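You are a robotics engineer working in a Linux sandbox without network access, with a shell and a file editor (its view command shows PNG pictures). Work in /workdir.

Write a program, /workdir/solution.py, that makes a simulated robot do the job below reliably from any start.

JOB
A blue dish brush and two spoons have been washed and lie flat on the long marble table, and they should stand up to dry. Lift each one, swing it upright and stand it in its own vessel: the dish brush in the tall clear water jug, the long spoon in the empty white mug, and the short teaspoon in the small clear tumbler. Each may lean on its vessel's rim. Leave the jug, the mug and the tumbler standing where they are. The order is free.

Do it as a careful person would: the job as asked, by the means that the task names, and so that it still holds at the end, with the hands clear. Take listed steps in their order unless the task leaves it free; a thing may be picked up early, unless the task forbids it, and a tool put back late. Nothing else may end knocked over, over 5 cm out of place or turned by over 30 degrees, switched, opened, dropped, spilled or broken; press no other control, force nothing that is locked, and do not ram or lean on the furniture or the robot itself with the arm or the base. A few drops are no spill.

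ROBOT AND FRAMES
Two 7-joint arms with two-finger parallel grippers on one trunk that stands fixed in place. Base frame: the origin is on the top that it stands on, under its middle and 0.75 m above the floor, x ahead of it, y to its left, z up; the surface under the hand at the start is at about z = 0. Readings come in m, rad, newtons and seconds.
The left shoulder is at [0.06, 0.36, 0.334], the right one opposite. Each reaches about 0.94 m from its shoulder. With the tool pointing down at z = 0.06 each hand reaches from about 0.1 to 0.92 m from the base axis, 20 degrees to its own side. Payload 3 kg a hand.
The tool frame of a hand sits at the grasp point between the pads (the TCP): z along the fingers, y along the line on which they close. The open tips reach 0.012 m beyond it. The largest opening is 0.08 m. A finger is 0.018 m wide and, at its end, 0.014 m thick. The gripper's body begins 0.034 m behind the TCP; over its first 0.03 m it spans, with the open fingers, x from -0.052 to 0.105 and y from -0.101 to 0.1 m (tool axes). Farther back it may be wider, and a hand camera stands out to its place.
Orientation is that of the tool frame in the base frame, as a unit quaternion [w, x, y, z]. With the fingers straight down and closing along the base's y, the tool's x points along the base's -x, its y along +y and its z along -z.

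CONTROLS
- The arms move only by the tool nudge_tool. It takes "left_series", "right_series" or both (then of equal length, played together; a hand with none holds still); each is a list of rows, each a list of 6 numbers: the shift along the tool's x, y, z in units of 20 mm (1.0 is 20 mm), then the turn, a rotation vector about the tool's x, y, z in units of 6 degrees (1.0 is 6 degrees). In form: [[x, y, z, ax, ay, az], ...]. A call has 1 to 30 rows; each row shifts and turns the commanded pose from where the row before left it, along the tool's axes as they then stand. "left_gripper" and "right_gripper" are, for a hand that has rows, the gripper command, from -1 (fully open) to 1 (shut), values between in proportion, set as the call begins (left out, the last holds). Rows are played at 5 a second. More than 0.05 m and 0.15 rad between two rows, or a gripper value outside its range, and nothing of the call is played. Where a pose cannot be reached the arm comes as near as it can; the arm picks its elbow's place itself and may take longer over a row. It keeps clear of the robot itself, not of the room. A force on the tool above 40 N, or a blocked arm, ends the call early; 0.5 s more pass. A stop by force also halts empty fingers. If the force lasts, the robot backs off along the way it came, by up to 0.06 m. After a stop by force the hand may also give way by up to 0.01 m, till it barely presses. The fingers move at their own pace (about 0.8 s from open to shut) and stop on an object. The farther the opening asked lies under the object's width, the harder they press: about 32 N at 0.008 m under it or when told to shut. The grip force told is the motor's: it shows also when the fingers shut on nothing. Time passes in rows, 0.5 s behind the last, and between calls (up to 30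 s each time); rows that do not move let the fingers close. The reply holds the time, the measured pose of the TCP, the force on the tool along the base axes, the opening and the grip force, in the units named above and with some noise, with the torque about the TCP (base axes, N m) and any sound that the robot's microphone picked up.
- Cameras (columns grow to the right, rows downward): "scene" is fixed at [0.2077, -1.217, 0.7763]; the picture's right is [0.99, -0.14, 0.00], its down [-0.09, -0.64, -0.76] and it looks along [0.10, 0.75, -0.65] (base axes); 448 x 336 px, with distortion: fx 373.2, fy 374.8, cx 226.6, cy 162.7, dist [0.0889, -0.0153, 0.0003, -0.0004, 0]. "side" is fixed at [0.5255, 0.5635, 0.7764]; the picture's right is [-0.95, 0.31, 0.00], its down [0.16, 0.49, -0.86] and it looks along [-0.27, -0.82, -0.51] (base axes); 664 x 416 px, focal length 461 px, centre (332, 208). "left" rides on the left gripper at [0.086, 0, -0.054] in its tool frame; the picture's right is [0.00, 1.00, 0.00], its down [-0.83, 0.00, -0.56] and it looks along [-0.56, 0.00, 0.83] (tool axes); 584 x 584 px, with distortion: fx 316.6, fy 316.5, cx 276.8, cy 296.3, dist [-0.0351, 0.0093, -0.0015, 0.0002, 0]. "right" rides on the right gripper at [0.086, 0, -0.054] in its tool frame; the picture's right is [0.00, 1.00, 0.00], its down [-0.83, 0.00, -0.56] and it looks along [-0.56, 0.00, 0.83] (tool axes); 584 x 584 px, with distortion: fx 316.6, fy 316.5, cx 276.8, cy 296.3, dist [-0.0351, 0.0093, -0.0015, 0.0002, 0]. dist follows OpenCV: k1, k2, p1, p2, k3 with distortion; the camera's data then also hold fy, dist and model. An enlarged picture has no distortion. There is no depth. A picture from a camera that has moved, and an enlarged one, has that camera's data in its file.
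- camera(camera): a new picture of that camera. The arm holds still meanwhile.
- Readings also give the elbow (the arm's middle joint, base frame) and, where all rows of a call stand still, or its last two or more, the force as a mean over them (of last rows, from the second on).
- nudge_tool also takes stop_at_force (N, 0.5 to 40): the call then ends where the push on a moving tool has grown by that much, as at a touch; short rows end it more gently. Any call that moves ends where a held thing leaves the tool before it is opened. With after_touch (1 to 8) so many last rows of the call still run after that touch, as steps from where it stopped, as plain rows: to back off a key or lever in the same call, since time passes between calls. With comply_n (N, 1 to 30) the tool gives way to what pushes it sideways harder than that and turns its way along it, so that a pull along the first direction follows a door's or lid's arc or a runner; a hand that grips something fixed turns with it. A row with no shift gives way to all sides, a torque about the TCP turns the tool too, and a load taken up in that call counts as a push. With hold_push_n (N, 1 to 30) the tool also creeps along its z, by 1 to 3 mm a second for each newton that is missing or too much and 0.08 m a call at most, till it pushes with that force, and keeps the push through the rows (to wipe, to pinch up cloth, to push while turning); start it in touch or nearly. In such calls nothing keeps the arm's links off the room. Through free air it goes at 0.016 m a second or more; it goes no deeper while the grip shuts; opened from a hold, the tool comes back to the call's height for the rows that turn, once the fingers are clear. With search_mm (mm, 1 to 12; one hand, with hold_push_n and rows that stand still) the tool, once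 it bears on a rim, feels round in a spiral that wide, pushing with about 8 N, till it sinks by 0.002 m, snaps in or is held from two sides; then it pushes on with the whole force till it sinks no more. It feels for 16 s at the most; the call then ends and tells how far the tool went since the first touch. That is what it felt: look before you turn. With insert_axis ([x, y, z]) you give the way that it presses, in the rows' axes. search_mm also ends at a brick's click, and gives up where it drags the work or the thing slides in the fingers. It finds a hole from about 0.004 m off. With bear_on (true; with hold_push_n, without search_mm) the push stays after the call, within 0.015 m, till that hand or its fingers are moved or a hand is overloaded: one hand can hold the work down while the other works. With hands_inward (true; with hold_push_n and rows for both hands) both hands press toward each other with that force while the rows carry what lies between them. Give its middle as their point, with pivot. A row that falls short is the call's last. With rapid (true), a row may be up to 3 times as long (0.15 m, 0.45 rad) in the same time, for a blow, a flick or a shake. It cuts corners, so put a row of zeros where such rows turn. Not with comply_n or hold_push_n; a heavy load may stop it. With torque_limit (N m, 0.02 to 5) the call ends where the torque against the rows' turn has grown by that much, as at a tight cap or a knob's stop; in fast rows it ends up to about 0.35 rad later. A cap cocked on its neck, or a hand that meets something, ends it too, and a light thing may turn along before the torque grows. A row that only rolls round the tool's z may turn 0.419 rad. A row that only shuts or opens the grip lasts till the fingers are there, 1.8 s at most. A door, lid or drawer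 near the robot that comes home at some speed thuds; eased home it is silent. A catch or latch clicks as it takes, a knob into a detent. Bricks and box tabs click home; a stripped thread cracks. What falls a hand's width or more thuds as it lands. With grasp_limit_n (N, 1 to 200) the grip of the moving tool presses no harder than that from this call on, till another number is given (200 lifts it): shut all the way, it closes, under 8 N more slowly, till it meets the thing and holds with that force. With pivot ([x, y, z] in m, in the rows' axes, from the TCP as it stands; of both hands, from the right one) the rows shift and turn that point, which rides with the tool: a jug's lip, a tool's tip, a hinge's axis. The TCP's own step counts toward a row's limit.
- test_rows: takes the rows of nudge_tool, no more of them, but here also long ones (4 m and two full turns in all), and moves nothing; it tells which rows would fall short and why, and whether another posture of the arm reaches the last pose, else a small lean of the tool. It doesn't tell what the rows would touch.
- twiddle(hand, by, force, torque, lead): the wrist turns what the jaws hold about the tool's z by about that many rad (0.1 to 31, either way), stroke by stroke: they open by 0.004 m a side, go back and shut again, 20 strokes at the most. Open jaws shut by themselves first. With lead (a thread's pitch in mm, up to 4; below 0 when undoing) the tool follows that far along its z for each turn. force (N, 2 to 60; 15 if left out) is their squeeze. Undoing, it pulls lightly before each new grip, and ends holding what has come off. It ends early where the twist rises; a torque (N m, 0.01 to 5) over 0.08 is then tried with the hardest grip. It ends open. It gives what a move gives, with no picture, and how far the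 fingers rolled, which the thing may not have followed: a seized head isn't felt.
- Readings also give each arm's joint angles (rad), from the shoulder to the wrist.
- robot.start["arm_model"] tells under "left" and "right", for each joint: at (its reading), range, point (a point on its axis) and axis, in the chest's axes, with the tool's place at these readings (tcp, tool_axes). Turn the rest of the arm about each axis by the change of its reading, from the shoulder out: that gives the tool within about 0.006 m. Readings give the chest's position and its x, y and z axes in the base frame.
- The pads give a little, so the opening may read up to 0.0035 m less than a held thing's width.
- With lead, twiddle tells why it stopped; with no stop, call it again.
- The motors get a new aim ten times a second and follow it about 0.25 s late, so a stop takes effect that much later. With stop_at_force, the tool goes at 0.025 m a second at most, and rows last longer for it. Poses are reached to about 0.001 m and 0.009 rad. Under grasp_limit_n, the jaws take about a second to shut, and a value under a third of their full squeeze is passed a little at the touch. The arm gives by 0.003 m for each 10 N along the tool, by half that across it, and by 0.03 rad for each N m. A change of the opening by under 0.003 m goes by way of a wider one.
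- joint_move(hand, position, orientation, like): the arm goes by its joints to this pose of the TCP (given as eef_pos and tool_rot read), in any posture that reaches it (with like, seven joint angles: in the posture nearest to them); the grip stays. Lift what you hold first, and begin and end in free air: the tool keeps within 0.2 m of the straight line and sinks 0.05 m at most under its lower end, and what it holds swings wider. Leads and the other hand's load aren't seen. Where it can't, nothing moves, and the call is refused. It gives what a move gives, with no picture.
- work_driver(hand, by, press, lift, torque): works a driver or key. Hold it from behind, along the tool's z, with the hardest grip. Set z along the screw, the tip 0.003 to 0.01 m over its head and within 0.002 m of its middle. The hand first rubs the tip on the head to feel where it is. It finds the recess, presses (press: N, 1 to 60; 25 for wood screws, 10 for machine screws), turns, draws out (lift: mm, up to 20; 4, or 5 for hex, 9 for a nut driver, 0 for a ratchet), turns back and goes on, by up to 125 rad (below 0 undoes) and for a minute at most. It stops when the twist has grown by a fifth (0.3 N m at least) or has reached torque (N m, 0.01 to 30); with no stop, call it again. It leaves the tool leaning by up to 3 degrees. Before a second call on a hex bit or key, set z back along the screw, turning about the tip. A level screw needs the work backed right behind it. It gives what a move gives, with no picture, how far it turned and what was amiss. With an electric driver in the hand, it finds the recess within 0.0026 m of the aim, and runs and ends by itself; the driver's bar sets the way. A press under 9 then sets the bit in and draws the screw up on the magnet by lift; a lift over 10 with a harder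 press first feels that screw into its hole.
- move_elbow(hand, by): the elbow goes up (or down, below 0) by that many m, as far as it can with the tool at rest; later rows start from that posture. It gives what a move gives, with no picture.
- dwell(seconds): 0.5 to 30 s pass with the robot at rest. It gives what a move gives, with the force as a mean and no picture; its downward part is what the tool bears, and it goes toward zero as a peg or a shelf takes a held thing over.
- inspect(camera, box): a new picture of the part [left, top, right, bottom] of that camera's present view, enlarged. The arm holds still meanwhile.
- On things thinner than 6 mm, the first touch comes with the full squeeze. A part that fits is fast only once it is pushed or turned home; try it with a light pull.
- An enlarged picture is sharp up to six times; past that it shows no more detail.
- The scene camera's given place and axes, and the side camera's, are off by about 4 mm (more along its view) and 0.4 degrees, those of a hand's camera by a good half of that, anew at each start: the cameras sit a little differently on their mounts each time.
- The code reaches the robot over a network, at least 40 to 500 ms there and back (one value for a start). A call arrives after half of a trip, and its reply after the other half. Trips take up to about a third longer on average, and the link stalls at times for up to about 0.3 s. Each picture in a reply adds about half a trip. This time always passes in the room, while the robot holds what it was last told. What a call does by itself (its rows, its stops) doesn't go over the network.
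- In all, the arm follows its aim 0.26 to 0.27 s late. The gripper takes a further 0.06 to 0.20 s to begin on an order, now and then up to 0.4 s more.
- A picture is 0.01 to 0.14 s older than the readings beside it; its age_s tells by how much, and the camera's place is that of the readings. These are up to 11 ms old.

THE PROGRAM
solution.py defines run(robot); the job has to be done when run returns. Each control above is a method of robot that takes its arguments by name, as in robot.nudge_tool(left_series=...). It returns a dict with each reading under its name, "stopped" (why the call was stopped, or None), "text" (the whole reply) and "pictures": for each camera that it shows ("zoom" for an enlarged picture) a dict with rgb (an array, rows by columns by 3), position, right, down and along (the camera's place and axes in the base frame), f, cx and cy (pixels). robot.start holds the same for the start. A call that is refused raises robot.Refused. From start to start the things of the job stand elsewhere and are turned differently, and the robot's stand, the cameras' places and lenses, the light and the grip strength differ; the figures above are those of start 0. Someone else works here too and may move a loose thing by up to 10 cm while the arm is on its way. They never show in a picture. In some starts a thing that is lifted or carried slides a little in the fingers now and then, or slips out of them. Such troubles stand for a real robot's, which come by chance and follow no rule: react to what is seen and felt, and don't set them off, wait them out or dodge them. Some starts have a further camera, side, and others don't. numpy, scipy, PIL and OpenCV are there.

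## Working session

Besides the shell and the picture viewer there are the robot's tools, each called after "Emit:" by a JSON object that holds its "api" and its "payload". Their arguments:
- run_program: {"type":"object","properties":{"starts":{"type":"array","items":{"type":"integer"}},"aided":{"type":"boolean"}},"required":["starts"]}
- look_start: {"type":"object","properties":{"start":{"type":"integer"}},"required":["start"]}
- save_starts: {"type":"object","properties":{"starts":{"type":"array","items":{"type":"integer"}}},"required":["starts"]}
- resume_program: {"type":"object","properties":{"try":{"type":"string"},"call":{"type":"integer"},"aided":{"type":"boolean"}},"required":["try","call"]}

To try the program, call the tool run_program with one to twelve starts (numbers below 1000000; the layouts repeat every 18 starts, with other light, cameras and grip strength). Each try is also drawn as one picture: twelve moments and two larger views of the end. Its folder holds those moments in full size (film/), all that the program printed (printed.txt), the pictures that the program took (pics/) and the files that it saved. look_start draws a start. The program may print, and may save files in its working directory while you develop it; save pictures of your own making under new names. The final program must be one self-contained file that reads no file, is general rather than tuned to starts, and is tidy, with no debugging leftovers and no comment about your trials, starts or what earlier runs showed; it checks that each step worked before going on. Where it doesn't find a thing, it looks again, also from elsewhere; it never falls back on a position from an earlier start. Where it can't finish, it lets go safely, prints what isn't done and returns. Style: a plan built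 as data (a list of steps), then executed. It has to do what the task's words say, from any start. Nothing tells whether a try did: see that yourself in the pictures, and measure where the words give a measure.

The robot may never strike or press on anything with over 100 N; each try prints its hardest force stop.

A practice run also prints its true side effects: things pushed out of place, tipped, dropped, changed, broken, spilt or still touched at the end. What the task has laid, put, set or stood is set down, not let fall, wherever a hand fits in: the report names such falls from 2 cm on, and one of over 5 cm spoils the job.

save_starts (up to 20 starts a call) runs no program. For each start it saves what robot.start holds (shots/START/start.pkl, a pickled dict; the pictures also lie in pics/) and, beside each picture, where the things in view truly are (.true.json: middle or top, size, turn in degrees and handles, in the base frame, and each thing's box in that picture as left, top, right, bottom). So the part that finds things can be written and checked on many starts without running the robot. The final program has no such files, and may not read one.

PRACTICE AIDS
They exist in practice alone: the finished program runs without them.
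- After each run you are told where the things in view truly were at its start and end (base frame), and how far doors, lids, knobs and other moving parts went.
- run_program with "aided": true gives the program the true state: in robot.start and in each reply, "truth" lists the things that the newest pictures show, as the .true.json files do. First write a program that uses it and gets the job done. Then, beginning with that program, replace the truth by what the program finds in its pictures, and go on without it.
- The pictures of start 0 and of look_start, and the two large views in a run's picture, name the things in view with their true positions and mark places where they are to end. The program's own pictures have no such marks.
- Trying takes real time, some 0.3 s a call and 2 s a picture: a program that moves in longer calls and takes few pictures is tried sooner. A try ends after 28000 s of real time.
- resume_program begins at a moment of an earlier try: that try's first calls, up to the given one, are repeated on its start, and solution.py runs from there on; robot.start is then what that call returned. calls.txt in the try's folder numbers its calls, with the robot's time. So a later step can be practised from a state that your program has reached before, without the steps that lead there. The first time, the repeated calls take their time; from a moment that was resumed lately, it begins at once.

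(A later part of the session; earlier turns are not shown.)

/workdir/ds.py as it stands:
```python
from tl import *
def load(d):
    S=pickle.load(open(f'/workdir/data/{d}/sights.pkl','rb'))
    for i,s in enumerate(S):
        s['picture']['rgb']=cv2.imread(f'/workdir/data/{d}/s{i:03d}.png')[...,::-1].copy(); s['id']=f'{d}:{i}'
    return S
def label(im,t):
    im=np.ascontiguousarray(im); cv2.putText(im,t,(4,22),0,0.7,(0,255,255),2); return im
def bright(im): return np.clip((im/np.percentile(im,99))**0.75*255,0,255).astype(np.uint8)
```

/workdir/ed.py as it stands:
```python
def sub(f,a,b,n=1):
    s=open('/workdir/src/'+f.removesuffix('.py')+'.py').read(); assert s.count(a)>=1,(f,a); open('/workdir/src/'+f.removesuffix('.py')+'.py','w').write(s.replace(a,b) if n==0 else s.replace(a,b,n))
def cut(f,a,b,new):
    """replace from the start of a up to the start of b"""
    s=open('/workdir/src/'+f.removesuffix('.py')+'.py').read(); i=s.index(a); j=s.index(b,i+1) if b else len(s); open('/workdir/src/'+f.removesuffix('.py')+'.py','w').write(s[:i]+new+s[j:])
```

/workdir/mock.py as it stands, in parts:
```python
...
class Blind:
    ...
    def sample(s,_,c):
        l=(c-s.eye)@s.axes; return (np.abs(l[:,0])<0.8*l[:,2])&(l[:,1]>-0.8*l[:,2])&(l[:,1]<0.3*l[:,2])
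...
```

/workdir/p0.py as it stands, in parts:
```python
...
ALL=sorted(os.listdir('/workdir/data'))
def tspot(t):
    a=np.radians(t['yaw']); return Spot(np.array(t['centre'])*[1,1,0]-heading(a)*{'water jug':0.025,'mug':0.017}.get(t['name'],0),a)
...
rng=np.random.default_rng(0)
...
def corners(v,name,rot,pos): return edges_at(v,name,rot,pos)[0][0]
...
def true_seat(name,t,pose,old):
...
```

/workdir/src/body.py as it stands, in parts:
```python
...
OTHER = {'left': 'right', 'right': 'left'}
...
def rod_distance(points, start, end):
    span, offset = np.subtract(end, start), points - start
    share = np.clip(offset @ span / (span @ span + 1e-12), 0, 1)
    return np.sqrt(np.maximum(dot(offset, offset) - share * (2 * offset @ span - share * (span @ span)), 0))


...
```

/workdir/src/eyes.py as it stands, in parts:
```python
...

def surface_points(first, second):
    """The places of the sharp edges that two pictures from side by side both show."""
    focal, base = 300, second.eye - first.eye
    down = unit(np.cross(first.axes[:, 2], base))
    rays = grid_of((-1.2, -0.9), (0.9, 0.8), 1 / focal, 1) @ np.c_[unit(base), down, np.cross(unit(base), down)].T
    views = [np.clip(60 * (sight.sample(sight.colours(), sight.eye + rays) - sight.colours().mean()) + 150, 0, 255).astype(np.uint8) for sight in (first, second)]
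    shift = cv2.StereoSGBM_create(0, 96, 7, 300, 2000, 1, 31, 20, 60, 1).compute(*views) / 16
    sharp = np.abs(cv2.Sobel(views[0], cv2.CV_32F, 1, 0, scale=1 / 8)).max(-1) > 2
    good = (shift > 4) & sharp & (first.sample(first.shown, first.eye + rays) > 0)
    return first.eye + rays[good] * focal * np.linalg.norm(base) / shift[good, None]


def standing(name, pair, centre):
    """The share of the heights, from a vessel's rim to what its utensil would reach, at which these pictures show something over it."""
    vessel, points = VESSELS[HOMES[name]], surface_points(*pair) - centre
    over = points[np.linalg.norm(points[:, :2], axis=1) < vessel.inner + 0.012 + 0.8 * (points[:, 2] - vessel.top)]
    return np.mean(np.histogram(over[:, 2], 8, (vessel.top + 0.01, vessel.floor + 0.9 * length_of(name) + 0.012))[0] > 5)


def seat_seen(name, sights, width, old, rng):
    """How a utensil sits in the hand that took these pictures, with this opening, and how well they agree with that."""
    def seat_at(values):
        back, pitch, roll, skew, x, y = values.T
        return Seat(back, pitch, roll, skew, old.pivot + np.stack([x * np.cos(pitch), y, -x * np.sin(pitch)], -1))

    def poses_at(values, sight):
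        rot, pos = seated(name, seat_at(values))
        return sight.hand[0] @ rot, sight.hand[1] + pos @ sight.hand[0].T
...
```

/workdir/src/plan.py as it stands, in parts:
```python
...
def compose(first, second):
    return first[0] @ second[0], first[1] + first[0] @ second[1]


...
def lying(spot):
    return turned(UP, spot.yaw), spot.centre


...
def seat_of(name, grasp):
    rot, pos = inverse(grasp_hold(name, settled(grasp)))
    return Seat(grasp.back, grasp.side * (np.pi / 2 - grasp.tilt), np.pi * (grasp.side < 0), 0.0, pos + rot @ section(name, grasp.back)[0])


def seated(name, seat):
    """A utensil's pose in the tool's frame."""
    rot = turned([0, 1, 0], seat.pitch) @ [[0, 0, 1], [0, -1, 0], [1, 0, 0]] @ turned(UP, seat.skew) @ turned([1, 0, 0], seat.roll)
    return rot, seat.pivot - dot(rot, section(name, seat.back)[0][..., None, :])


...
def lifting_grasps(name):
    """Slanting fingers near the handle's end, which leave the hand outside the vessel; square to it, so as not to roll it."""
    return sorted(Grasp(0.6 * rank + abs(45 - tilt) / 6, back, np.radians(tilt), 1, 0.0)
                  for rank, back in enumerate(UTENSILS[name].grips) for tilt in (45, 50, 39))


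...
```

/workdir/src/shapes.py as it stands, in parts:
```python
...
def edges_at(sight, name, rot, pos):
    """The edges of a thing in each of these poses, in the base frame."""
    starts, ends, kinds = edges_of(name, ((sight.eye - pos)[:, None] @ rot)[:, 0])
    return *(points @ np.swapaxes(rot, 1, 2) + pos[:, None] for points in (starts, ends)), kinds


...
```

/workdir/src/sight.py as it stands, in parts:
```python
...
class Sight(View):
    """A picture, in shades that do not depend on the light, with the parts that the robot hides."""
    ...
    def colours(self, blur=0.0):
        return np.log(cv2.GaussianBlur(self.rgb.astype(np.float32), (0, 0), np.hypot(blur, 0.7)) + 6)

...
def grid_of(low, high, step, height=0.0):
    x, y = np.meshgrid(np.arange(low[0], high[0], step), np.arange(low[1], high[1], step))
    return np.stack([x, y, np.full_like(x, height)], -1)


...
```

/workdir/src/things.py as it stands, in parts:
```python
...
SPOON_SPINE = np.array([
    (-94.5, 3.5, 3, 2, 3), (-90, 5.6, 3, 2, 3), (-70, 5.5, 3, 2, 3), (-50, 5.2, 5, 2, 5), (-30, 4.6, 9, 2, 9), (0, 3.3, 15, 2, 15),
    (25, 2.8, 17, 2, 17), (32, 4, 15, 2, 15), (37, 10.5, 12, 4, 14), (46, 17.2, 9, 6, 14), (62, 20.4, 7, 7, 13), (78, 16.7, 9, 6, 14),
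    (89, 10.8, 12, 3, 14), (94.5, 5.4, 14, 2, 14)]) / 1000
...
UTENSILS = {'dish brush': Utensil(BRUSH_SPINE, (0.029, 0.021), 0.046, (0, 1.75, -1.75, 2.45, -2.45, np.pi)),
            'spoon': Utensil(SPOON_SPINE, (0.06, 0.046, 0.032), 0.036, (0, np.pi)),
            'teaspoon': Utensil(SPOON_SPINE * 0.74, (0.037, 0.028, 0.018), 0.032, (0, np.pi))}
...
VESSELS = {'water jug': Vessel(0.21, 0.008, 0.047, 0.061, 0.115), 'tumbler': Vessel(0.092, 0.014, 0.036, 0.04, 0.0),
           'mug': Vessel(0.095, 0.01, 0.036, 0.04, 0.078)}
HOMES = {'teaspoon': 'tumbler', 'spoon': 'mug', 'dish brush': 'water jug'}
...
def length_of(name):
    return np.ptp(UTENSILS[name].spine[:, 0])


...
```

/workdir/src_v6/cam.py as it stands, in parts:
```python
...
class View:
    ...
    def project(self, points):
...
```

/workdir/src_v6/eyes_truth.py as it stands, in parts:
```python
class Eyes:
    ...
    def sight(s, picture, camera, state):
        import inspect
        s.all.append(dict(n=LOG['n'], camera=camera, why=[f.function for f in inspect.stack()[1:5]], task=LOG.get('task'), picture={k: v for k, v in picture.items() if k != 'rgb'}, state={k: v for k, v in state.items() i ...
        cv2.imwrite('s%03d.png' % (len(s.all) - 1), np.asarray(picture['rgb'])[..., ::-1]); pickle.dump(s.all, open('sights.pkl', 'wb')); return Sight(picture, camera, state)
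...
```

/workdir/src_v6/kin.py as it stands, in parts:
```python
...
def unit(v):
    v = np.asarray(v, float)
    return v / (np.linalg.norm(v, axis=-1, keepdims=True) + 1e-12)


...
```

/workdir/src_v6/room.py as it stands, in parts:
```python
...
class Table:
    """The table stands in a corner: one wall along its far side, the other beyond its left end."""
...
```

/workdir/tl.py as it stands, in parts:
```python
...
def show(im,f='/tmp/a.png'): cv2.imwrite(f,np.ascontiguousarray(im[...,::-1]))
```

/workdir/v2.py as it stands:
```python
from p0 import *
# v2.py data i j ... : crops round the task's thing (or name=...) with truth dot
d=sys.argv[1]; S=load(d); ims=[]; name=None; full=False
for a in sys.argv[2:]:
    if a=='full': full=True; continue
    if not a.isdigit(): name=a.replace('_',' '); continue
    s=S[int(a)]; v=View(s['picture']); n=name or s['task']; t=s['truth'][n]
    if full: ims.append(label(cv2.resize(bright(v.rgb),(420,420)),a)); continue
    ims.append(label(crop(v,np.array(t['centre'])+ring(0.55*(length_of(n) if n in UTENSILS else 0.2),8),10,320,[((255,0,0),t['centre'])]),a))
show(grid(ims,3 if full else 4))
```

View /tmp/a.png

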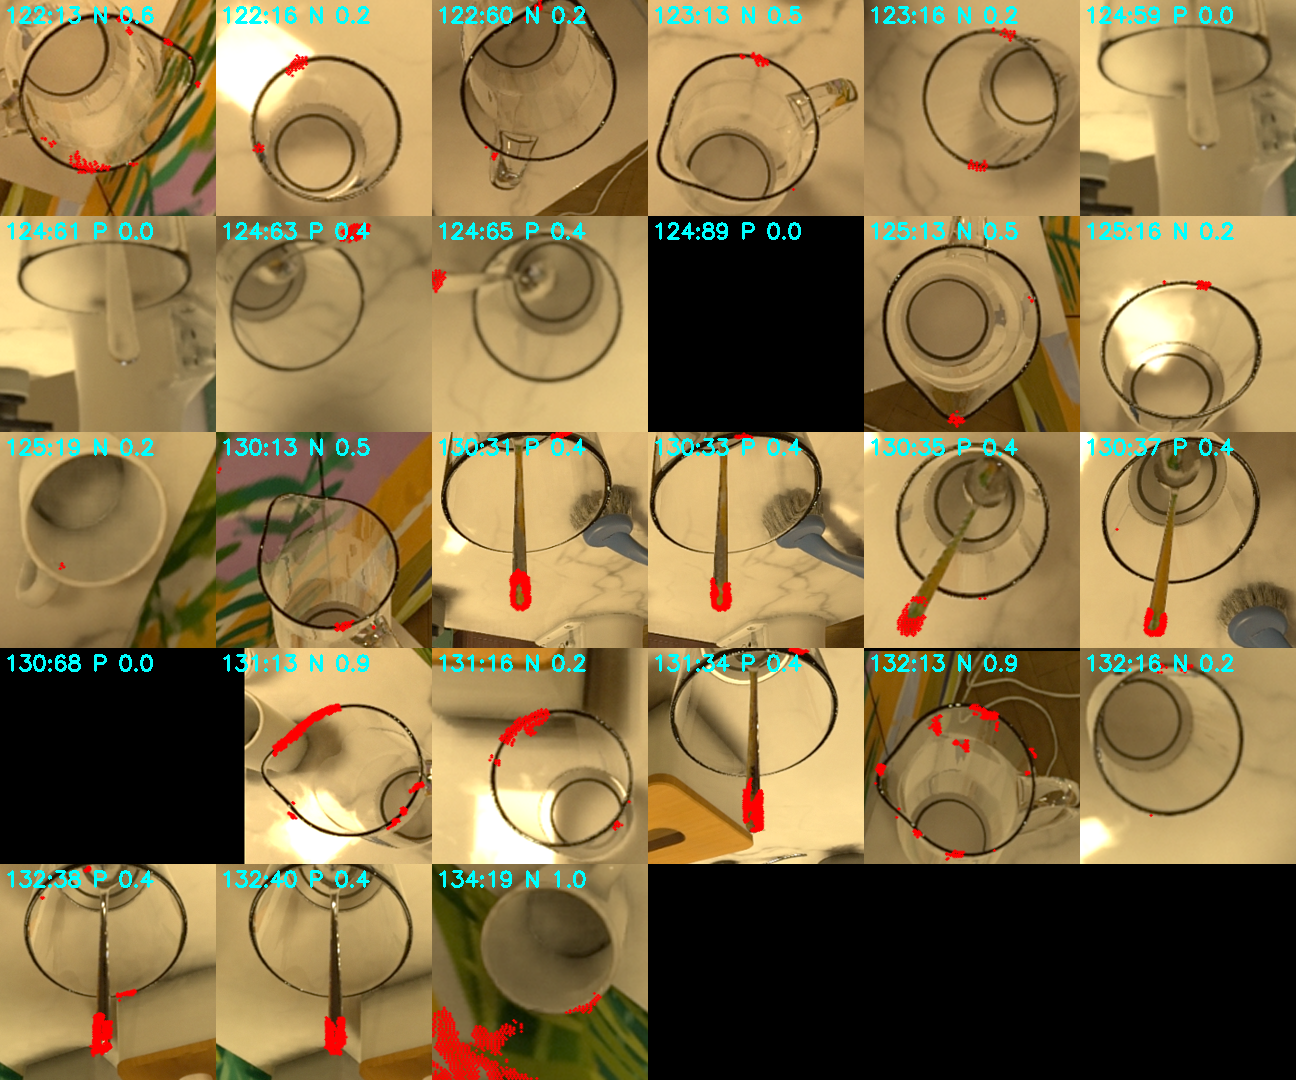

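```bash
cd /workdir && export OMP_NUM_THREADS=1 && python3 - <<'E'
from ed import *
cut('eyes','def surface_points(','def seat_seen(','''def surface_points(first, second):
    """The places of the upright edges that two pictures from side by side both show, and the area that each stands for."""
    focal, base = 300, second.eye - first.eye
    down = unit(np.cross(first.axes[:, 2], base))
    rays = grid_of((-1.2, -0.9), (0.9, 0.8), 1 / focal, 1) @ np.c_[unit(base), down, np.cross(unit(base), down)].T
    views = [sight.sample(sight.colours() - sight.colours().mean(), sight.eye + rays) for sight in (first, second)]
    shift = cv2.StereoSGBM_create(0, 96, 7, 300, 2000, 1, 31, 20, 60, 1).compute(*np.clip(90 * np.array(views) + 150, 0, 255).astype(np.uint8)) / 16
    across, along = (np.abs(cv2.Sobel(views[0], -1, k, 1 - k, scale=1 / 8)).max(-1) for k in (1, 0))
    good = (shift > 4) & (across > np.maximum(0.02, 0.6 * along)) & (first.sample(first.shown, first.eye + rays) > 0)
    pixel = np.linalg.norm(base) / shift[good]
    return first.eye + rays[good] * focal * pixel[:, None], pixel ** 2


def standing(name, pair, spot, bounds):
    """The area of what these pictures show over the rim of a utensil's vessel, which stands at this spot within these walls."""
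    vessel, (points, areas) = VESSELS[HOMES[name]], surface_points(*pair)
    rim = edges_at(pair[0], HOMES[name], *(part[None] for part in lying(spot)))[0][0, :32]
    off_rim = np.min([rod_distance(pair[0].project(points), *pair[0].project(ends)) for ends in zip(rim, np.roll(rim, 1, 0))], 0) > 9
    out, high = np.linalg.norm((points - spot.centre)[:, :2], axis=1) - vessel.inner, points[:, 2] - vessel.top
    over = (high > 0.006) & (out < 0.012 + 0.8 * high) & (points[:, 2] < vessel.floor + length_of(name) + 0.005)
    return areas[over & off_rim & (np.minimum(points - bounds[0], bounds[1] - points)[:, :2].min(1) > 0.025)].sum()


''')
E
cat > p31.py <<'E'
from p0 import *
R=pickle.load(open('/tmp/pairs.pkl','rb')); out={}
import re
for id,name,pos,c,P,t in R:
    d,i=id.split(':'); tv=tspot(pickle.load(open(f'data/{d}/sights.pkl','rb'))[int(i)]['truth'][HOMES[name]]); l=[l for l in open('runs/%s_start%s/notes.txt'%tuple(d.split('_'))) if '] table' in l][0]; tc=[float(x) for x in l.split('table [')[1].split(']')[0].split()]
    V=[Sight(*p) for p in P]; q=standing(name,V,tv._replace(centre=tv.centre+np.r_[rng.normal(0,.002,2),0]),Table(tc).bounds)
    out.setdefault((pos,name),[]).append((round(q*1e6),id[4:]))
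for k in sorted(out): print(k,' '.join('%d(%s)'%x for x in sorted(out[k])))
E
python3 p31.py
```

```text
(False, 'dish brush') 1(124:13) 2(123:13) 7(131:13) 13(125:13) 14(130:13) 14(134:13) 32(122:13) 46(122:60) 102(132:13)
(False, 'spoon') 0(124:19) 0(130:19) 1(125:19) 4(122:19) 4(131:19) 8(134:19) 34(123:19)
(False, 'teaspoon') 0(123:16) 0(124:16) 0(132:16) 0(134:16) 0(134:38) 1(125:16) 1(132:19) 5(122:16) 5(130:16) 32(131:16)
(True, 'dish brush') 198(124:87) 198(131:60) 206(134:59) 283(123:63) 291(125:69) 366(130:82) 424(132:72) 512(122:69)
(True, 'spoon') 197(125:57) 232(134:47) 270(130:66) 444(122:56) 486(124:48) 506(132:54) 675(131:48) 677(123:46)
(True, 'teaspoon') 0(124:59) 0(124:89) 0(130:68) 1(124:61) 45(124:63) 57(124:65) 147(130:37) 161(124:91) 166(123:34) 167(130:33) 182(125:34) 201(130:31) 212(130:35) 213(130:70) 230(134:34) 248(132:40) 261(132:38) 262(131:34) 273(131:36) 275(132:42) 298(122:34)
```

```bash
cd /workdir && export OMP_NUM_THREADS=1 && python3 rl.py 031_start125 154 170 spoon | cut -c1-150 | paste - - | sed -E 's/ +/ /g; s/\{.*//' | cut -c1-200;  python3 rl.py 031_start125 204 250 spoon | cut -c1-150 | paste - - | sed -E 's/ +/ /g; s/\{.*//' | cut -c1-200 | grep -v -E 'camera|test_r'; python3 v2.py 031_125 full 41 42 49 50 52 54
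```

```text
154 nudge_ r rows 2 g None f 3 t 270.4 p [0.203 0.023 0.015] w 0.0356 ff 0.1 F [1.4, 0.1, -0.8] q 	 spoon [0.24, -0.026, 0.009] yaw -58.0 tilt 17 
155 camera r 	 spoon [0.24, -0.026, 0.009] yaw -58.0 tilt 17 
156 nudge_ r rows 3 g 1.0 f None t 273.3 p [0.203 0.023 0.015] w 0.0099 ff 39.2 F [-0.3, 0.2, 2.4] q 	 spoon [0.237, -0.028, 0.009] yaw -55.0 tilt 18 
157 nudge_ r rows 14 g None f None t 276.7 p [0.203 0.023 0.167] w 0.0099 ff 39.1 F [0.8, -0.5, -0.6] q 	 spoon [0.237, -0.029, 0.161] yaw -55.0 tilt 18 
158 camera r 	 spoon [0.237, -0.029, 0.161] yaw -55.0 tilt 18 
159 joint_ r t 291.4 p [ 0.26 -0.03 0.186] w 0.0098 ff 38.6 F [0.3, 1.0, 0.1] q 	 spoon [0.274, -0.089, 0.175] yaw -74.0 tilt 9 
160 joint_ r t 292.7 p [ 0.301 -0.064 0.217] w 0.0007 ff 39.0 F [0.5, -0.2, -0.2] q 	 spoon [0.289, -0.118, 0.18] yaw -90.0 tilt 74 
161 joint_ r t 294.4 p [ 0.311 -0.137 0.199] w 0.0007 ff 38.9 F [0.2, 0.5, -0.5] q 	 spoon [0.288, -0.188, 0.164] yaw -99.0 tilt 60 
162 joint_ r t 295.6 p [ 0.305 -0.201 0.191] w 0.0007 ff 39.3 F [0.3, 0.5, -0.6] q 	 spoon [0.27, -0.246, 0.157] yaw -110.0 tilt 47 
163 joint_ r t 297.0 p [ 0.338 -0.277 0.252] w 0.0007 ff 39.3 F [0.1, -0.1, -0.4] q 	 spoon [0.296, -0.28, 0.2] yaw -151.0 tilt 57 
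164 joint_ r t 298.0 p [ 0.419 -0.294 0.291] w 0.0007 ff 39.1 F [0.0, -0.4, -0.6] q 	 spoon [0.389, -0.287, 0.232] yaw -157.0 tilt 69 
165 joint_ r t 299.2 p [ 0.477 -0.296 0.301] w 0.0007 ff 38.8 F [0.5, -0.9, -1.4] q 	 spoon [0.45, -0.291, 0.24] yaw -153.0 tilt 73 
166 joint_ r t 300.4 p [ 0.535 -0.295 0.319] w 0.0007 ff 38.5 F [0.9, 0.4, 0.5] q 	 spoon [0.512, -0.287, 0.256] yaw -160.0 tilt 76 
167 joint_ r t 301.5 p [ 0.579 -0.395 0.288] w 0.0007 ff 38.8 F [0.1, -0.7, 0.6] q 	 spoon [0.569, -0.412, 0.225] yaw -111.0 tilt 97 
168 camera r 	 spoon [0.569, -0.413, 0.225] yaw -111.0 tilt 98 
169 nudge_ r rows 3 g 1.0 f None t 303.0 p [ 0.579 -0.395 0.288] w 0.0007 ff 39.4 F [-0.4, 0.0, 0.2] q 	 spoon [0.569, -0.412, 0.225] yaw -111.0 tilt 98 
170 joint_ r t 308.6 p [ 0.566 -0.365 0.293] w 0.0007 ff 38.9 F [-0.9, 0.3, -0.9] q 	 spoon [0.549, -0.356, 0.229] yaw -160.0 tilt 80 
204 nudge_ r rows 4 g None f 3 t 380.4 p [ 0.239 -0.057 0.018] w 0.0362 ff 0.0 F [0.3, -0.3, -0.2] q 	 spoon [0.228, -0.096, 0.009] yaw -97.0 tilt 14 
205 nudge_ r rows 2 g None f 3 t 381.7 p [ 0.238 -0.057 0.015] w 0.0362 ff 0.0 F [0.3, 0.6, -0.1] q STOP stopped in row 2 (right hand): the force on	 spoon [0.228, -0.096, 0.009] yaw -97.0 tilt 14 
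207 nudge_ r rows 3 g 1.0 f None t 384.5 p [ 0.238 -0.058 0.015] w 0.0093 ff 39.1 F [-0.2, 0.0, -0.3] q 	 spoon [0.232, -0.096, 0.009] yaw -100.0 tilt 15 
208 nudge_ r rows 14 g None f None t 387.9 p [ 0.239 -0.058 0.167] w 0.0017 ff 38.6 F [-0.7, -0.2, -0.5] q 	 spoon [0.23, -0.096, 0.161] yaw -107.0 tilt 87 
210 joint_ r t 403.8 p [ 0.27 -0.106 0.215] w 0.0017 ff 39.3 F [-0.3, 0.4, -0.7] q 	 spoon [0.251, -0.14, 0.205] yaw -119.0 tilt 101 
211 joint_ r t 405.6 p [ 0.291 -0.154 0.248] w 0.0017 ff 39.2 F [0.3, 0.5, -0.1] q 	 spoon [0.265, -0.181, 0.235] yaw -131.0 tilt 111 
212 joint_ r t 407.0 p [ 0.305 -0.201 0.261] w 0.0017 ff 39.1 F [0.0, -0.2, -0.1] q 	 spoon [0.274, -0.219, 0.245] yaw -143.0 tilt 119 
213 joint_ r t 408.6 p [ 0.321 -0.249 0.253] w 0.0017 ff 39.1 F [-0.7, -0.1, -0.4] q 	 spoon [0.287, -0.259, 0.234] yaw -156.0 tilt 124 
214 joint_ r t 409.5 p [ 0.358 -0.279 0.244] w 0.0017 ff 39.3 F [0.4, 0.6, 0.3] q 	 spoon [0.326, -0.282, 0.22] yaw -166.0 tilt 123 
215 joint_ r t 410.8 p [ 0.483 -0.286 0.284] w 0.0017 ff 39.4 F [0.1, -1.3, -0.6] q 	 spoon [0.467, -0.293, 0.249] yaw -152.0 tilt 101 
216 joint_ r t 411.9 p [ 0.534 -0.333 0.278] w 0.0017 ff 39.4 F [-0.5, 0.8, -0.8] q 	 spoon [0.523, -0.343, 0.242] yaw -141.0 tilt 94 
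217 joint_ r t 413.1 p [ 0.575 -0.394 0.262] w 0.0017 ff 38.5 F [-0.5, 0.1, -0.8] q 	 spoon [0.568, -0.408, 0.225] yaw -127.0 tilt 86 
220 nudge_ r rows 6 g None f None t 419.6 p [ 0.576 -0.39 0.27 ] w 0.0017 ff 39.3 F [0.4, 0.5, -0.9] q 	 spoon [0.578, -0.391, 0.23] yaw -133.0 tilt 89 
223 nudge_ r rows 1 g None f None t 424.0 p [ 0.576 -0.389 0.271] w 0.0017 ff 39.0 F [-0.1, -0.3, -0.8] q 	 spoon [0.578, -0.391, 0.232] yaw -135.0 tilt 89 
224 nudge_ r rows 14 g None f 3 t 427.4 p [ 0.576 -0.388 0.202] w 0.0017 ff 38.6 F [0.5, 0.1, -1.5] q 	 spoon [0.579, -0.39, 0.162] yaw -134.0 tilt 89 
225 nudge_ r rows 1 g None f 3 t 428.2 p [ 0.576 -0.388 0.203] w 0.0017 ff 38.9 F [0.9, 0.5, -0.1] q 	 spoon [0.579, -0.389, 0.162] yaw -134.0 tilt 89 
227 nudge_ r rows 8 g None f 3 t 431.2 p [ 0.576 -0.389 0.166] w 0.0017 ff 38.7 F [0.3, -0.1, -0.4] q 	 spoon [0.581, -0.389, 0.126] yaw -133.0 tilt 89 
228 nudge_ r rows 17 g None f 3 t 435.1 p [ 0.575 -0.388 0.141] w 0.0017 ff 39.0 F [-0.4, -0.5, -0.7] q 	 spoon [0.58, -0.388, 0.101] yaw -133.0 tilt 89 
229 nudge_ r rows 3 g 1.0 f None t 436.3 p [ 0.575 -0.388 0.142] w 0.0017 ff 38.7 F [-0.2, -0.5, -0.5] q 	 spoon [0.58, -0.388, 0.101] yaw -133.0 tilt 89 
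230 nudge_ r rows 9 g None f None t 438.7 p [ 0.575 -0.387 0.271] w 0.0017 ff 38.9 F [0.3, -0.2, -0.7] q 	 spoon [0.58, -0.387, 0.231] yaw -133.0 tilt 89 
231 joint_ r t 442.1 p [ 0.575 -0.386 0.276] w 0.0017 ff 39.5 F [-0.1, -0.7, -0.4] q 	 spoon [0.576, -0.384, 0.235] yaw -168.0 tilt 95 
232 joint_ r t 443.2 p [ 0.574 -0.388 0.279] w 0.0017 ff 39.0 F [-0.3, 0.4, 0.0] q 	 spoon [0.571, -0.383, 0.239] yaw 174.0 tilt 101 
233 joint_ r t 444.6 p [ 0.575 -0.384 0.276] w 0.0017 ff 38.3 F [-0.3, 0.8, -1.3] q 	 spoon [0.566, -0.378, 0.237] yaw 163.0 tilt 103 
234 joint_ r t 445.9 p [ 0.577 -0.381 0.274] w 0.0017 ff 39.2 F [1.2, -0.5, 0.5] q 	 spoon [0.565, -0.375, 0.236] yaw 155.0 tilt 99 
235 joint_ r t 447.1 p [ 0.579 -0.38 0.272] w 0.0017 ff 39.1 F [0.0, 0.6, -1.7] q 	 spoon [0.566, -0.373, 0.234] yaw 146.0 tilt 93 
236 joint_ r t 448.4 p [ 0.582 -0.38 0.272] w 0.0017 ff 38.8 F [-0.4, -0.5, -0.6] q 	 spoon [0.57, -0.373, 0.233] yaw 139.0 tilt 86 
239 nudge_ r rows 7 g None f None t 452.9 p [ 0.579 -0.382 0.267] w 0.0017 ff 38.3 F [0.3, 0.4, 0.2] q 	 spoon [0.583, -0.388, 0.227] yaw 143.0 tilt 89 
242 nudge_ r rows 4 g None f None t 457.5 p [ 0.577 -0.383 0.261] w 0.0017 ff 39.1 F [-0.5, 0.5, -0.9] q 	 spoon [0.588, -0.391, 0.223] yaw -35.0 tilt 90 
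243 nudge_ r rows 14 g None f 3 t 460.9 p [ 0.577 -0.383 0.192] w 0.0017 ff 39.2 F [0.2, 1.1, 0.1] q 	 spoon [0.587, -0.391, 0.153] yaw -36.0 tilt 90 
244 nudge_ r rows 1 g None f 3 t 461.6 p [ 0.577 -0.382 0.192] w 0.0017 ff 38.9 F [0.3, 0.5, -0.1] q 	 spoon [0.587, -0.391, 0.153] yaw -35.0 tilt 90 
246 nudge_ r rows 8 g None f 3 t 464.7 p [ 0.577 -0.383 0.156] w 0.0017 ff 39.1 F [-0.3, -0.6, 0.1] q 	 spoon [0.587, -0.391, 0.118] yaw -36.0 tilt 90 
247 nudge_ r rows 17 g None f 3 t 468.0 p [ 0.578 -0.382 0.14 ] w 0.0017 ff 38.4 F [0.8, 0.0, 0.6] q STOP stopped in row 13 (right hand): the force 	 spoon [0.588, -0.391, 0.102] yaw -34.0 tilt 90 
248 nudge_ r rows 6 g None f 3 t 469.0 p [ 0.578 -0.382 0.14 ] w 0.0017 ff 39.0 F [0.2, -0.1, 0.5] q STOP stopped in row 2 (right hand): the force o	 spoon [0.588, -0.391, 0.102] yaw -31.0 tilt 90 
249 nudge_ r rows 1 g None f None t 469.8 p [ 0.575 -0.383 0.141] w 0.0017 ff 39.2 F [-0.4, -0.6, 0.3] q 	 spoon [0.586, -0.391, 0.103] yaw -30.0 tilt 90 
250 nudge_ r rows 7 g None f 3 t 472.0 p [ 0.56 -0.41 0.138] w 0.0017 ff 38.8 F [-0.1, 0.8, -1.0] q 	 spoon [0.575, -0.41, 0.101] yaw 53.0 tilt 104 
```

View /tmp/a.png

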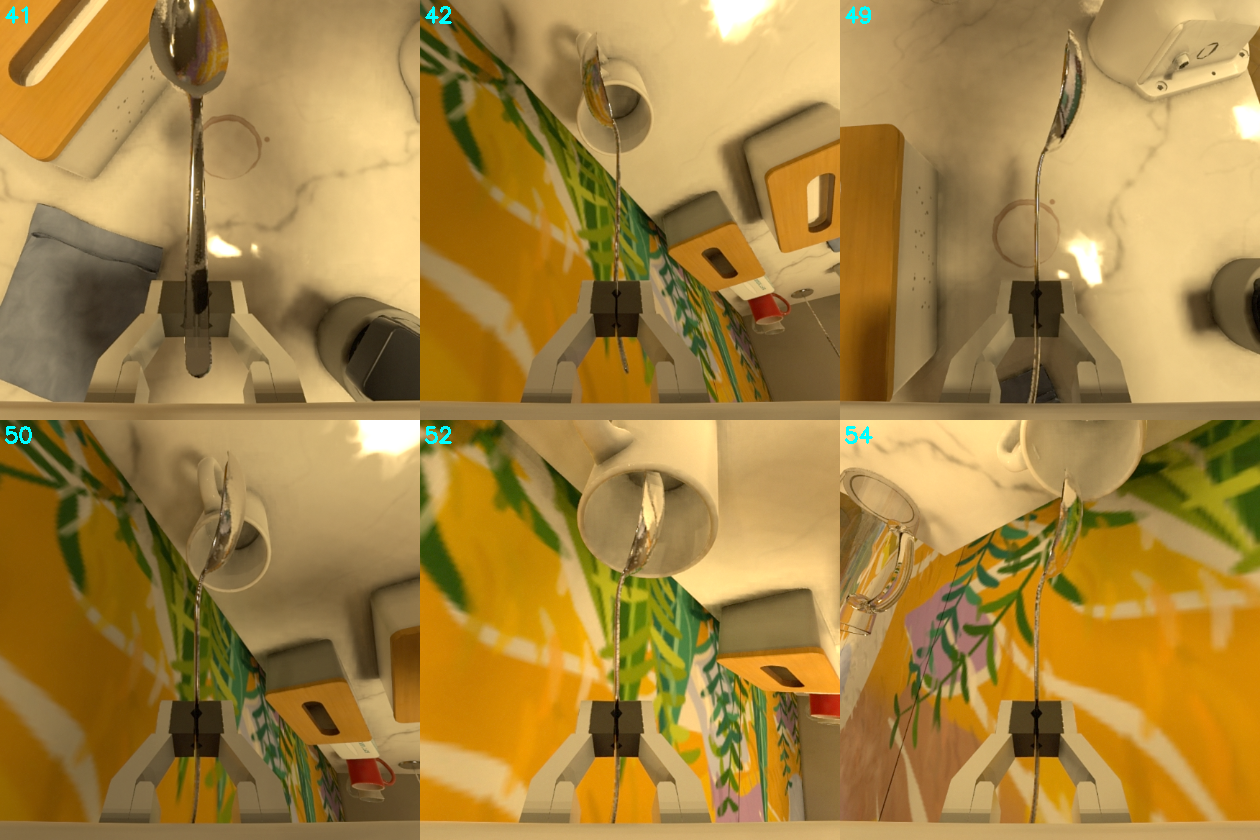

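```bash
cd /workdir && export OMP_NUM_THREADS=1 && python3 - <<'E'
import json,glob,collections
C=collections.Counter()
for f in glob.glob('/workdir/runs/0*_start*/log.jsonl'):
    for l in open(f):
        try: r=json.loads(l).get('reply',{})
        except: continue
        for a in('left','right'):
            w=r.get(a+'_grip_width',1)
            if w<0.0016 and r.get(a+'_finger_force',0)>15: C[w]+=1
print(sorted(C.items()))
E
cat > p32.py <<'E'
from p0 import *
from ed import *
L=[]
for d in [d for d in ALL if d[:3]>='028']:
    S=pickle.load(open(f'data/{d}/sights.pkl','rb'))
    for i,s in enumerate(S):
        if s['camera'] in OTHER and 0.0004<s['state'][s['camera']+'_grip_width']<0.003 and s['state'][s['camera']+'_finger_force']>15 and s['task']!='dish brush': L.append((d,i,s['task'][0]))
print(L); pickle.dump(L,open('/tmp/rolled.pkl','wb'))
E
python3 p32.py; python3 - <<'E'
from p0 import *
S=load('031_125'); print(S[50]['truth']['spoon'])
E
```

```text
[(0.0, 47), (0.0001, 12), (0.0002, 10), (0.0003, 1), (0.0004, 1), (0.0007, 24), (0.001, 3), (0.0012, 1), (0.0014, 8), (0.0015, 2)]
[('028_40', 13, 't'), ('028_40', 14, 't'), ('028_40', 15, 't'), ('028_45', 21, 't'), ('028_45', 22, 't'), ('028_45', 23, 't'), ('028_46', 43, 's'), ('028_46', 44, 's'), ('028_54', 16, 't'), ('028_54', 17, 't'), ('028_54', 18, 't'), ('029_113', 25, 't'), ('030_111', 20, 's'), ('030_111', 21, 's'), ('030_111', 22, 's'), ('030_111', 23, 's'), ('030_111', 52, 's'), ('030_111', 53, 's'), ('030_111', 54, 's'), ('030_111', 55, 's'), ('030_111', 56, 's'), ('030_111', 57, 's'), ('030_115', 49, 's'), ('030_115', 50, 's'), ('030_115', 51, 's'), ('031_125', 42, 's'), ('031_125', 43, 's'), ('031_125', 49, 's'), ('031_125', 50, 's'), ('031_125', 51, 's'), ('031_125', 52, 's'), ('031_125', 53, 's'),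 ('031_125', 54, 's'), ('031_125', 55, 's')]
{'name': 'spoon', 'centre': [0.568, -0.408, 0.225], 'size': [0.189, 0.039, 0.018], 'yaw': -127.0, 'tilt': 86, 'foot_top_z': [0.139, 0.312], 'handles': [[0.578, -0.395, 0.246]]}
```

```bash
cd /workdir && export OMP_NUM_THREADS=1 && python3 - <<'E'
import json,glob
for f in glob.glob('/workdir/runs/0*_start*/log.jsonl'):
    for l in open(f):
        try: e=json.loads(l); r=e.get('reply',{})
        except: continue
        for a in('left','right'):
            w=r.get(a+'_grip_width',1)
            if 0.00025<w<0.0005 and r.get(a+'_finger_force',0)>15: print(f.split('/')[-2],e['n'],w,r.get('stopped'))
E
cat > p33.py <<'E'
from p0 import *
ims=[]
for d,i in (('031_125',49),('031_125',52),('031_125',42),('030_111',53),('030_115',50),('028_45',22),('028_54',17),('028_40',14)):
    S=load(d); s=S[i]; name=s['task']; t=s['truth'][name]; v=Sight(s['picture'],s['camera'],s['state']); w=s['state'][s['camera']+'_grip_width']
    g=lifting_grasps(name)[0]; ts=true_seat(name,t,v.hand,seat_of(name,g)); back=min(UTENSILS[name].grips,key=lambda b:abs(b-ts.back))
    seat,q=seat_seen(name,[v],w+0.0008,seat_of(name,g._replace(back=back)),rng); P=compose(v.hand,seated(name,seat)); c=corners(v,name,P[0][None],P[1][None])
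    print(d,i,w,'true %.0f %.0f'%(1000*ts.back,np.degrees(ts.pitch)),'fit %.2f'%q,np.r_[1000*seat.back,np.degrees(seat[1:4])].round(),((P[1]+P[0]@[0,0,.009*length_of(name)/.189]-t['centre'])@v.hand[0]*1000).round())
    im=bright(v.rgb).copy(); k=1.5; im=cv2.resize(im,None,fx=k,fy=k,interpolation=cv2.INTER_CUBIC)
    for p in v.project(c): cv2.circle(im,tuple(((p+.5)*k*16-8).astype(int).tolist()),20,(255,0,0),-1,cv2.LINE_AA,4)
    x=int(v.centre[0]*k); ims.append(im[:800,x-80:x+80+0] if seat.roll<0 else im[:800,x-80:x+80])
show(np.hstack(ims))
E
python3 p33.py
```

```text
027_start32 261 0.0003 None
030_start118 219 0.0004 stopped in row 9 (left hand): the held thing left the tool; the commanded pose is now the measured one
031_125 49 0.0017 true 49 46 fit 0.87 [ 48.  47. 272. -10.] [3. 1. 6.]
031_125 52 0.0017 true 50 43 fit 0.50 [ 43.  36. 271. -10.] [ 0.  0. 15.]
031_125 42 0.0007 true 22 36 fit 0.57 [28. 40. 88.  9.] [-0. -0.  1.]
030_111 53 0.0023 true 53 44 fit 0.50 [ 47.  42. 265.  -8.] [-0.  6. 10.]
030_115 50 0.0021 true 38 36 fit 0.42 [ 32.  42. 256.  -6.] [ 3. -2.  9.]
028_45 22 0.0016 true 25 49 fit 0.76 [ 20.  43. 274. -11.] [-2.  4. 12.]
028_54 17 0.0017 true 34 50 fit 0.91 [32. 43. 89. 10.] [-3. -2.  8.]
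028_40 14 0.0024 true 30 -22 fit 0.37 [ 26. -17. 270.  -7.] [ 1. -0.  5.]
```

View /tmp/a.png

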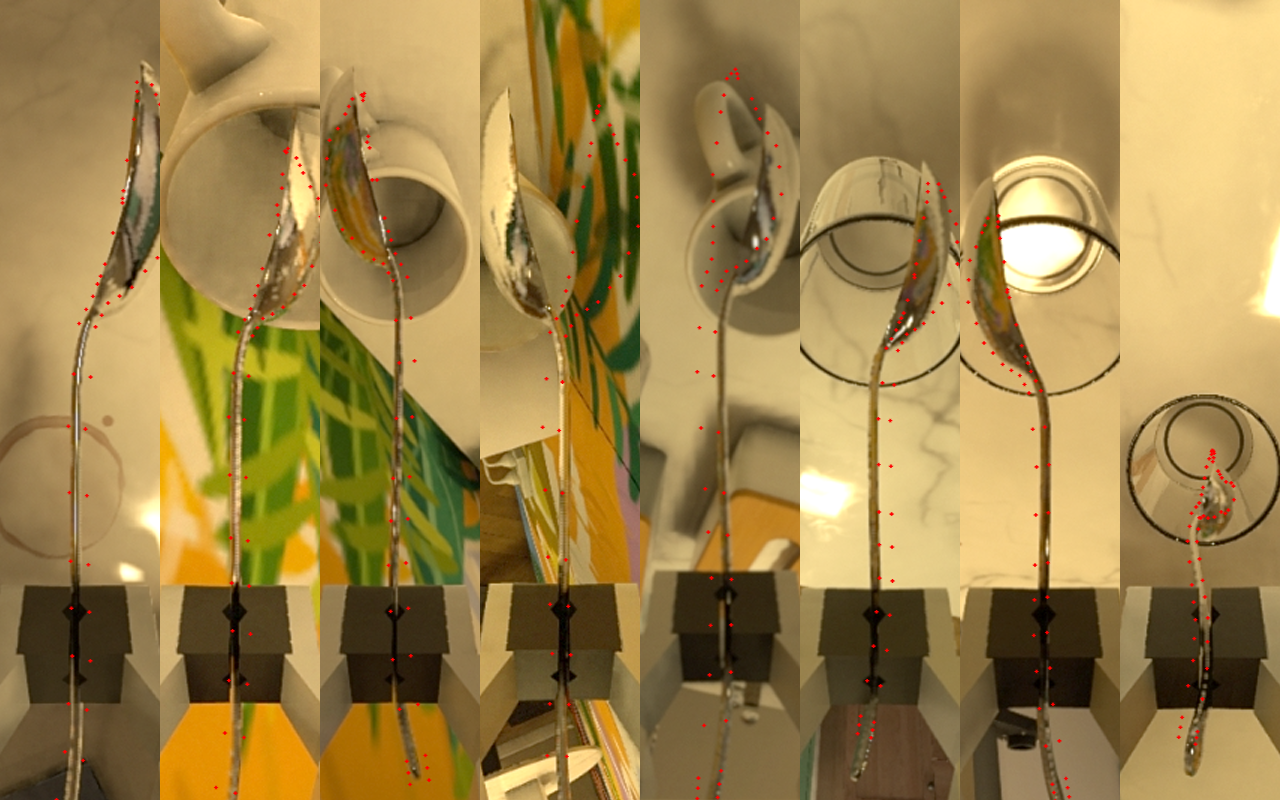

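```bash
cd /workdir && export OMP_NUM_THREADS=1 && cat > p34.py <<'E'
from p0 import *
ims=[]
for d,i,roll in (('031_125',49,270),('030_111',20,None),('028_45',21,None),('028_54',16,None)):
    S=load(d); s=S[i]; name=s['task']; t=s['truth'][name]; v=Sight(s['picture'],s['camera'],s['state']); k=length_of(name)/0.189
    # frame from truth: long axis from handle point to centre, in the tool's x-z plane
    R,p=v.hand; c=R.T@(t['centre']-p); h=R.T@(t['handles'][0]-p); ax=unit(c*[1,0,1]); pitch=np.arctan2(ax[0],ax[2]); side=np.sign(c[1]); print(d,c,h,np.degrees(pitch))
    best=None
    def frame(sk): a=ax*np.cos(sk)+np.array([0,side,0])*np.sin(sk); z=ax*np.sin(sk)-np.array([0,side,0])*np.cos(sk); return a,z
    a,z=frame(np.radians(10.5)); g=grid_of((-0.1,-0.012),(0.1,0.028),0.2/1280)*k
    P=p+(c+g[...,:1]*a+(g[...,1:2]-0.009*k)*z)@R.T; im=bright(v.sample(v.rgb,P))[::-1].copy()
    px=lambda x,y:(int((x+0.1)*6400),int(len(im)-1-(y+0.012)*6400))
    for y in (0,0.01,0.02): cv2.line(im,px(-.1,y),px(.1,y),(0,0,255),1)
    for x in np.arange(-.1,.1,.02): cv2.line(im,px(x,-.012),px(x,-.008),(0,0,255),1)
    for x,w,m,th,ws in SPOON_SPINE:
        for y in(m-th,m+th): cv2.circle(im,px(x,y),2,(255,0,0),-1)
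    ims.append(im[:256,:1280])
show(np.vstack(ims))
E
python3 p34.py
```

```text
031_125 [0.024 0.004 0.033] [0.003 0.    0.018] 35.83930170852143
030_111 [ 0.027 -0.004  0.029] [0.008 0.    0.013] 42.74553538926268
028_45 [0.028 0.002 0.034] [ 0.013 -0.002  0.021] 39.12929717169708
028_54 [ 0.021 -0.002  0.028] [0.006 0.001 0.016] 37.10500698257696
```

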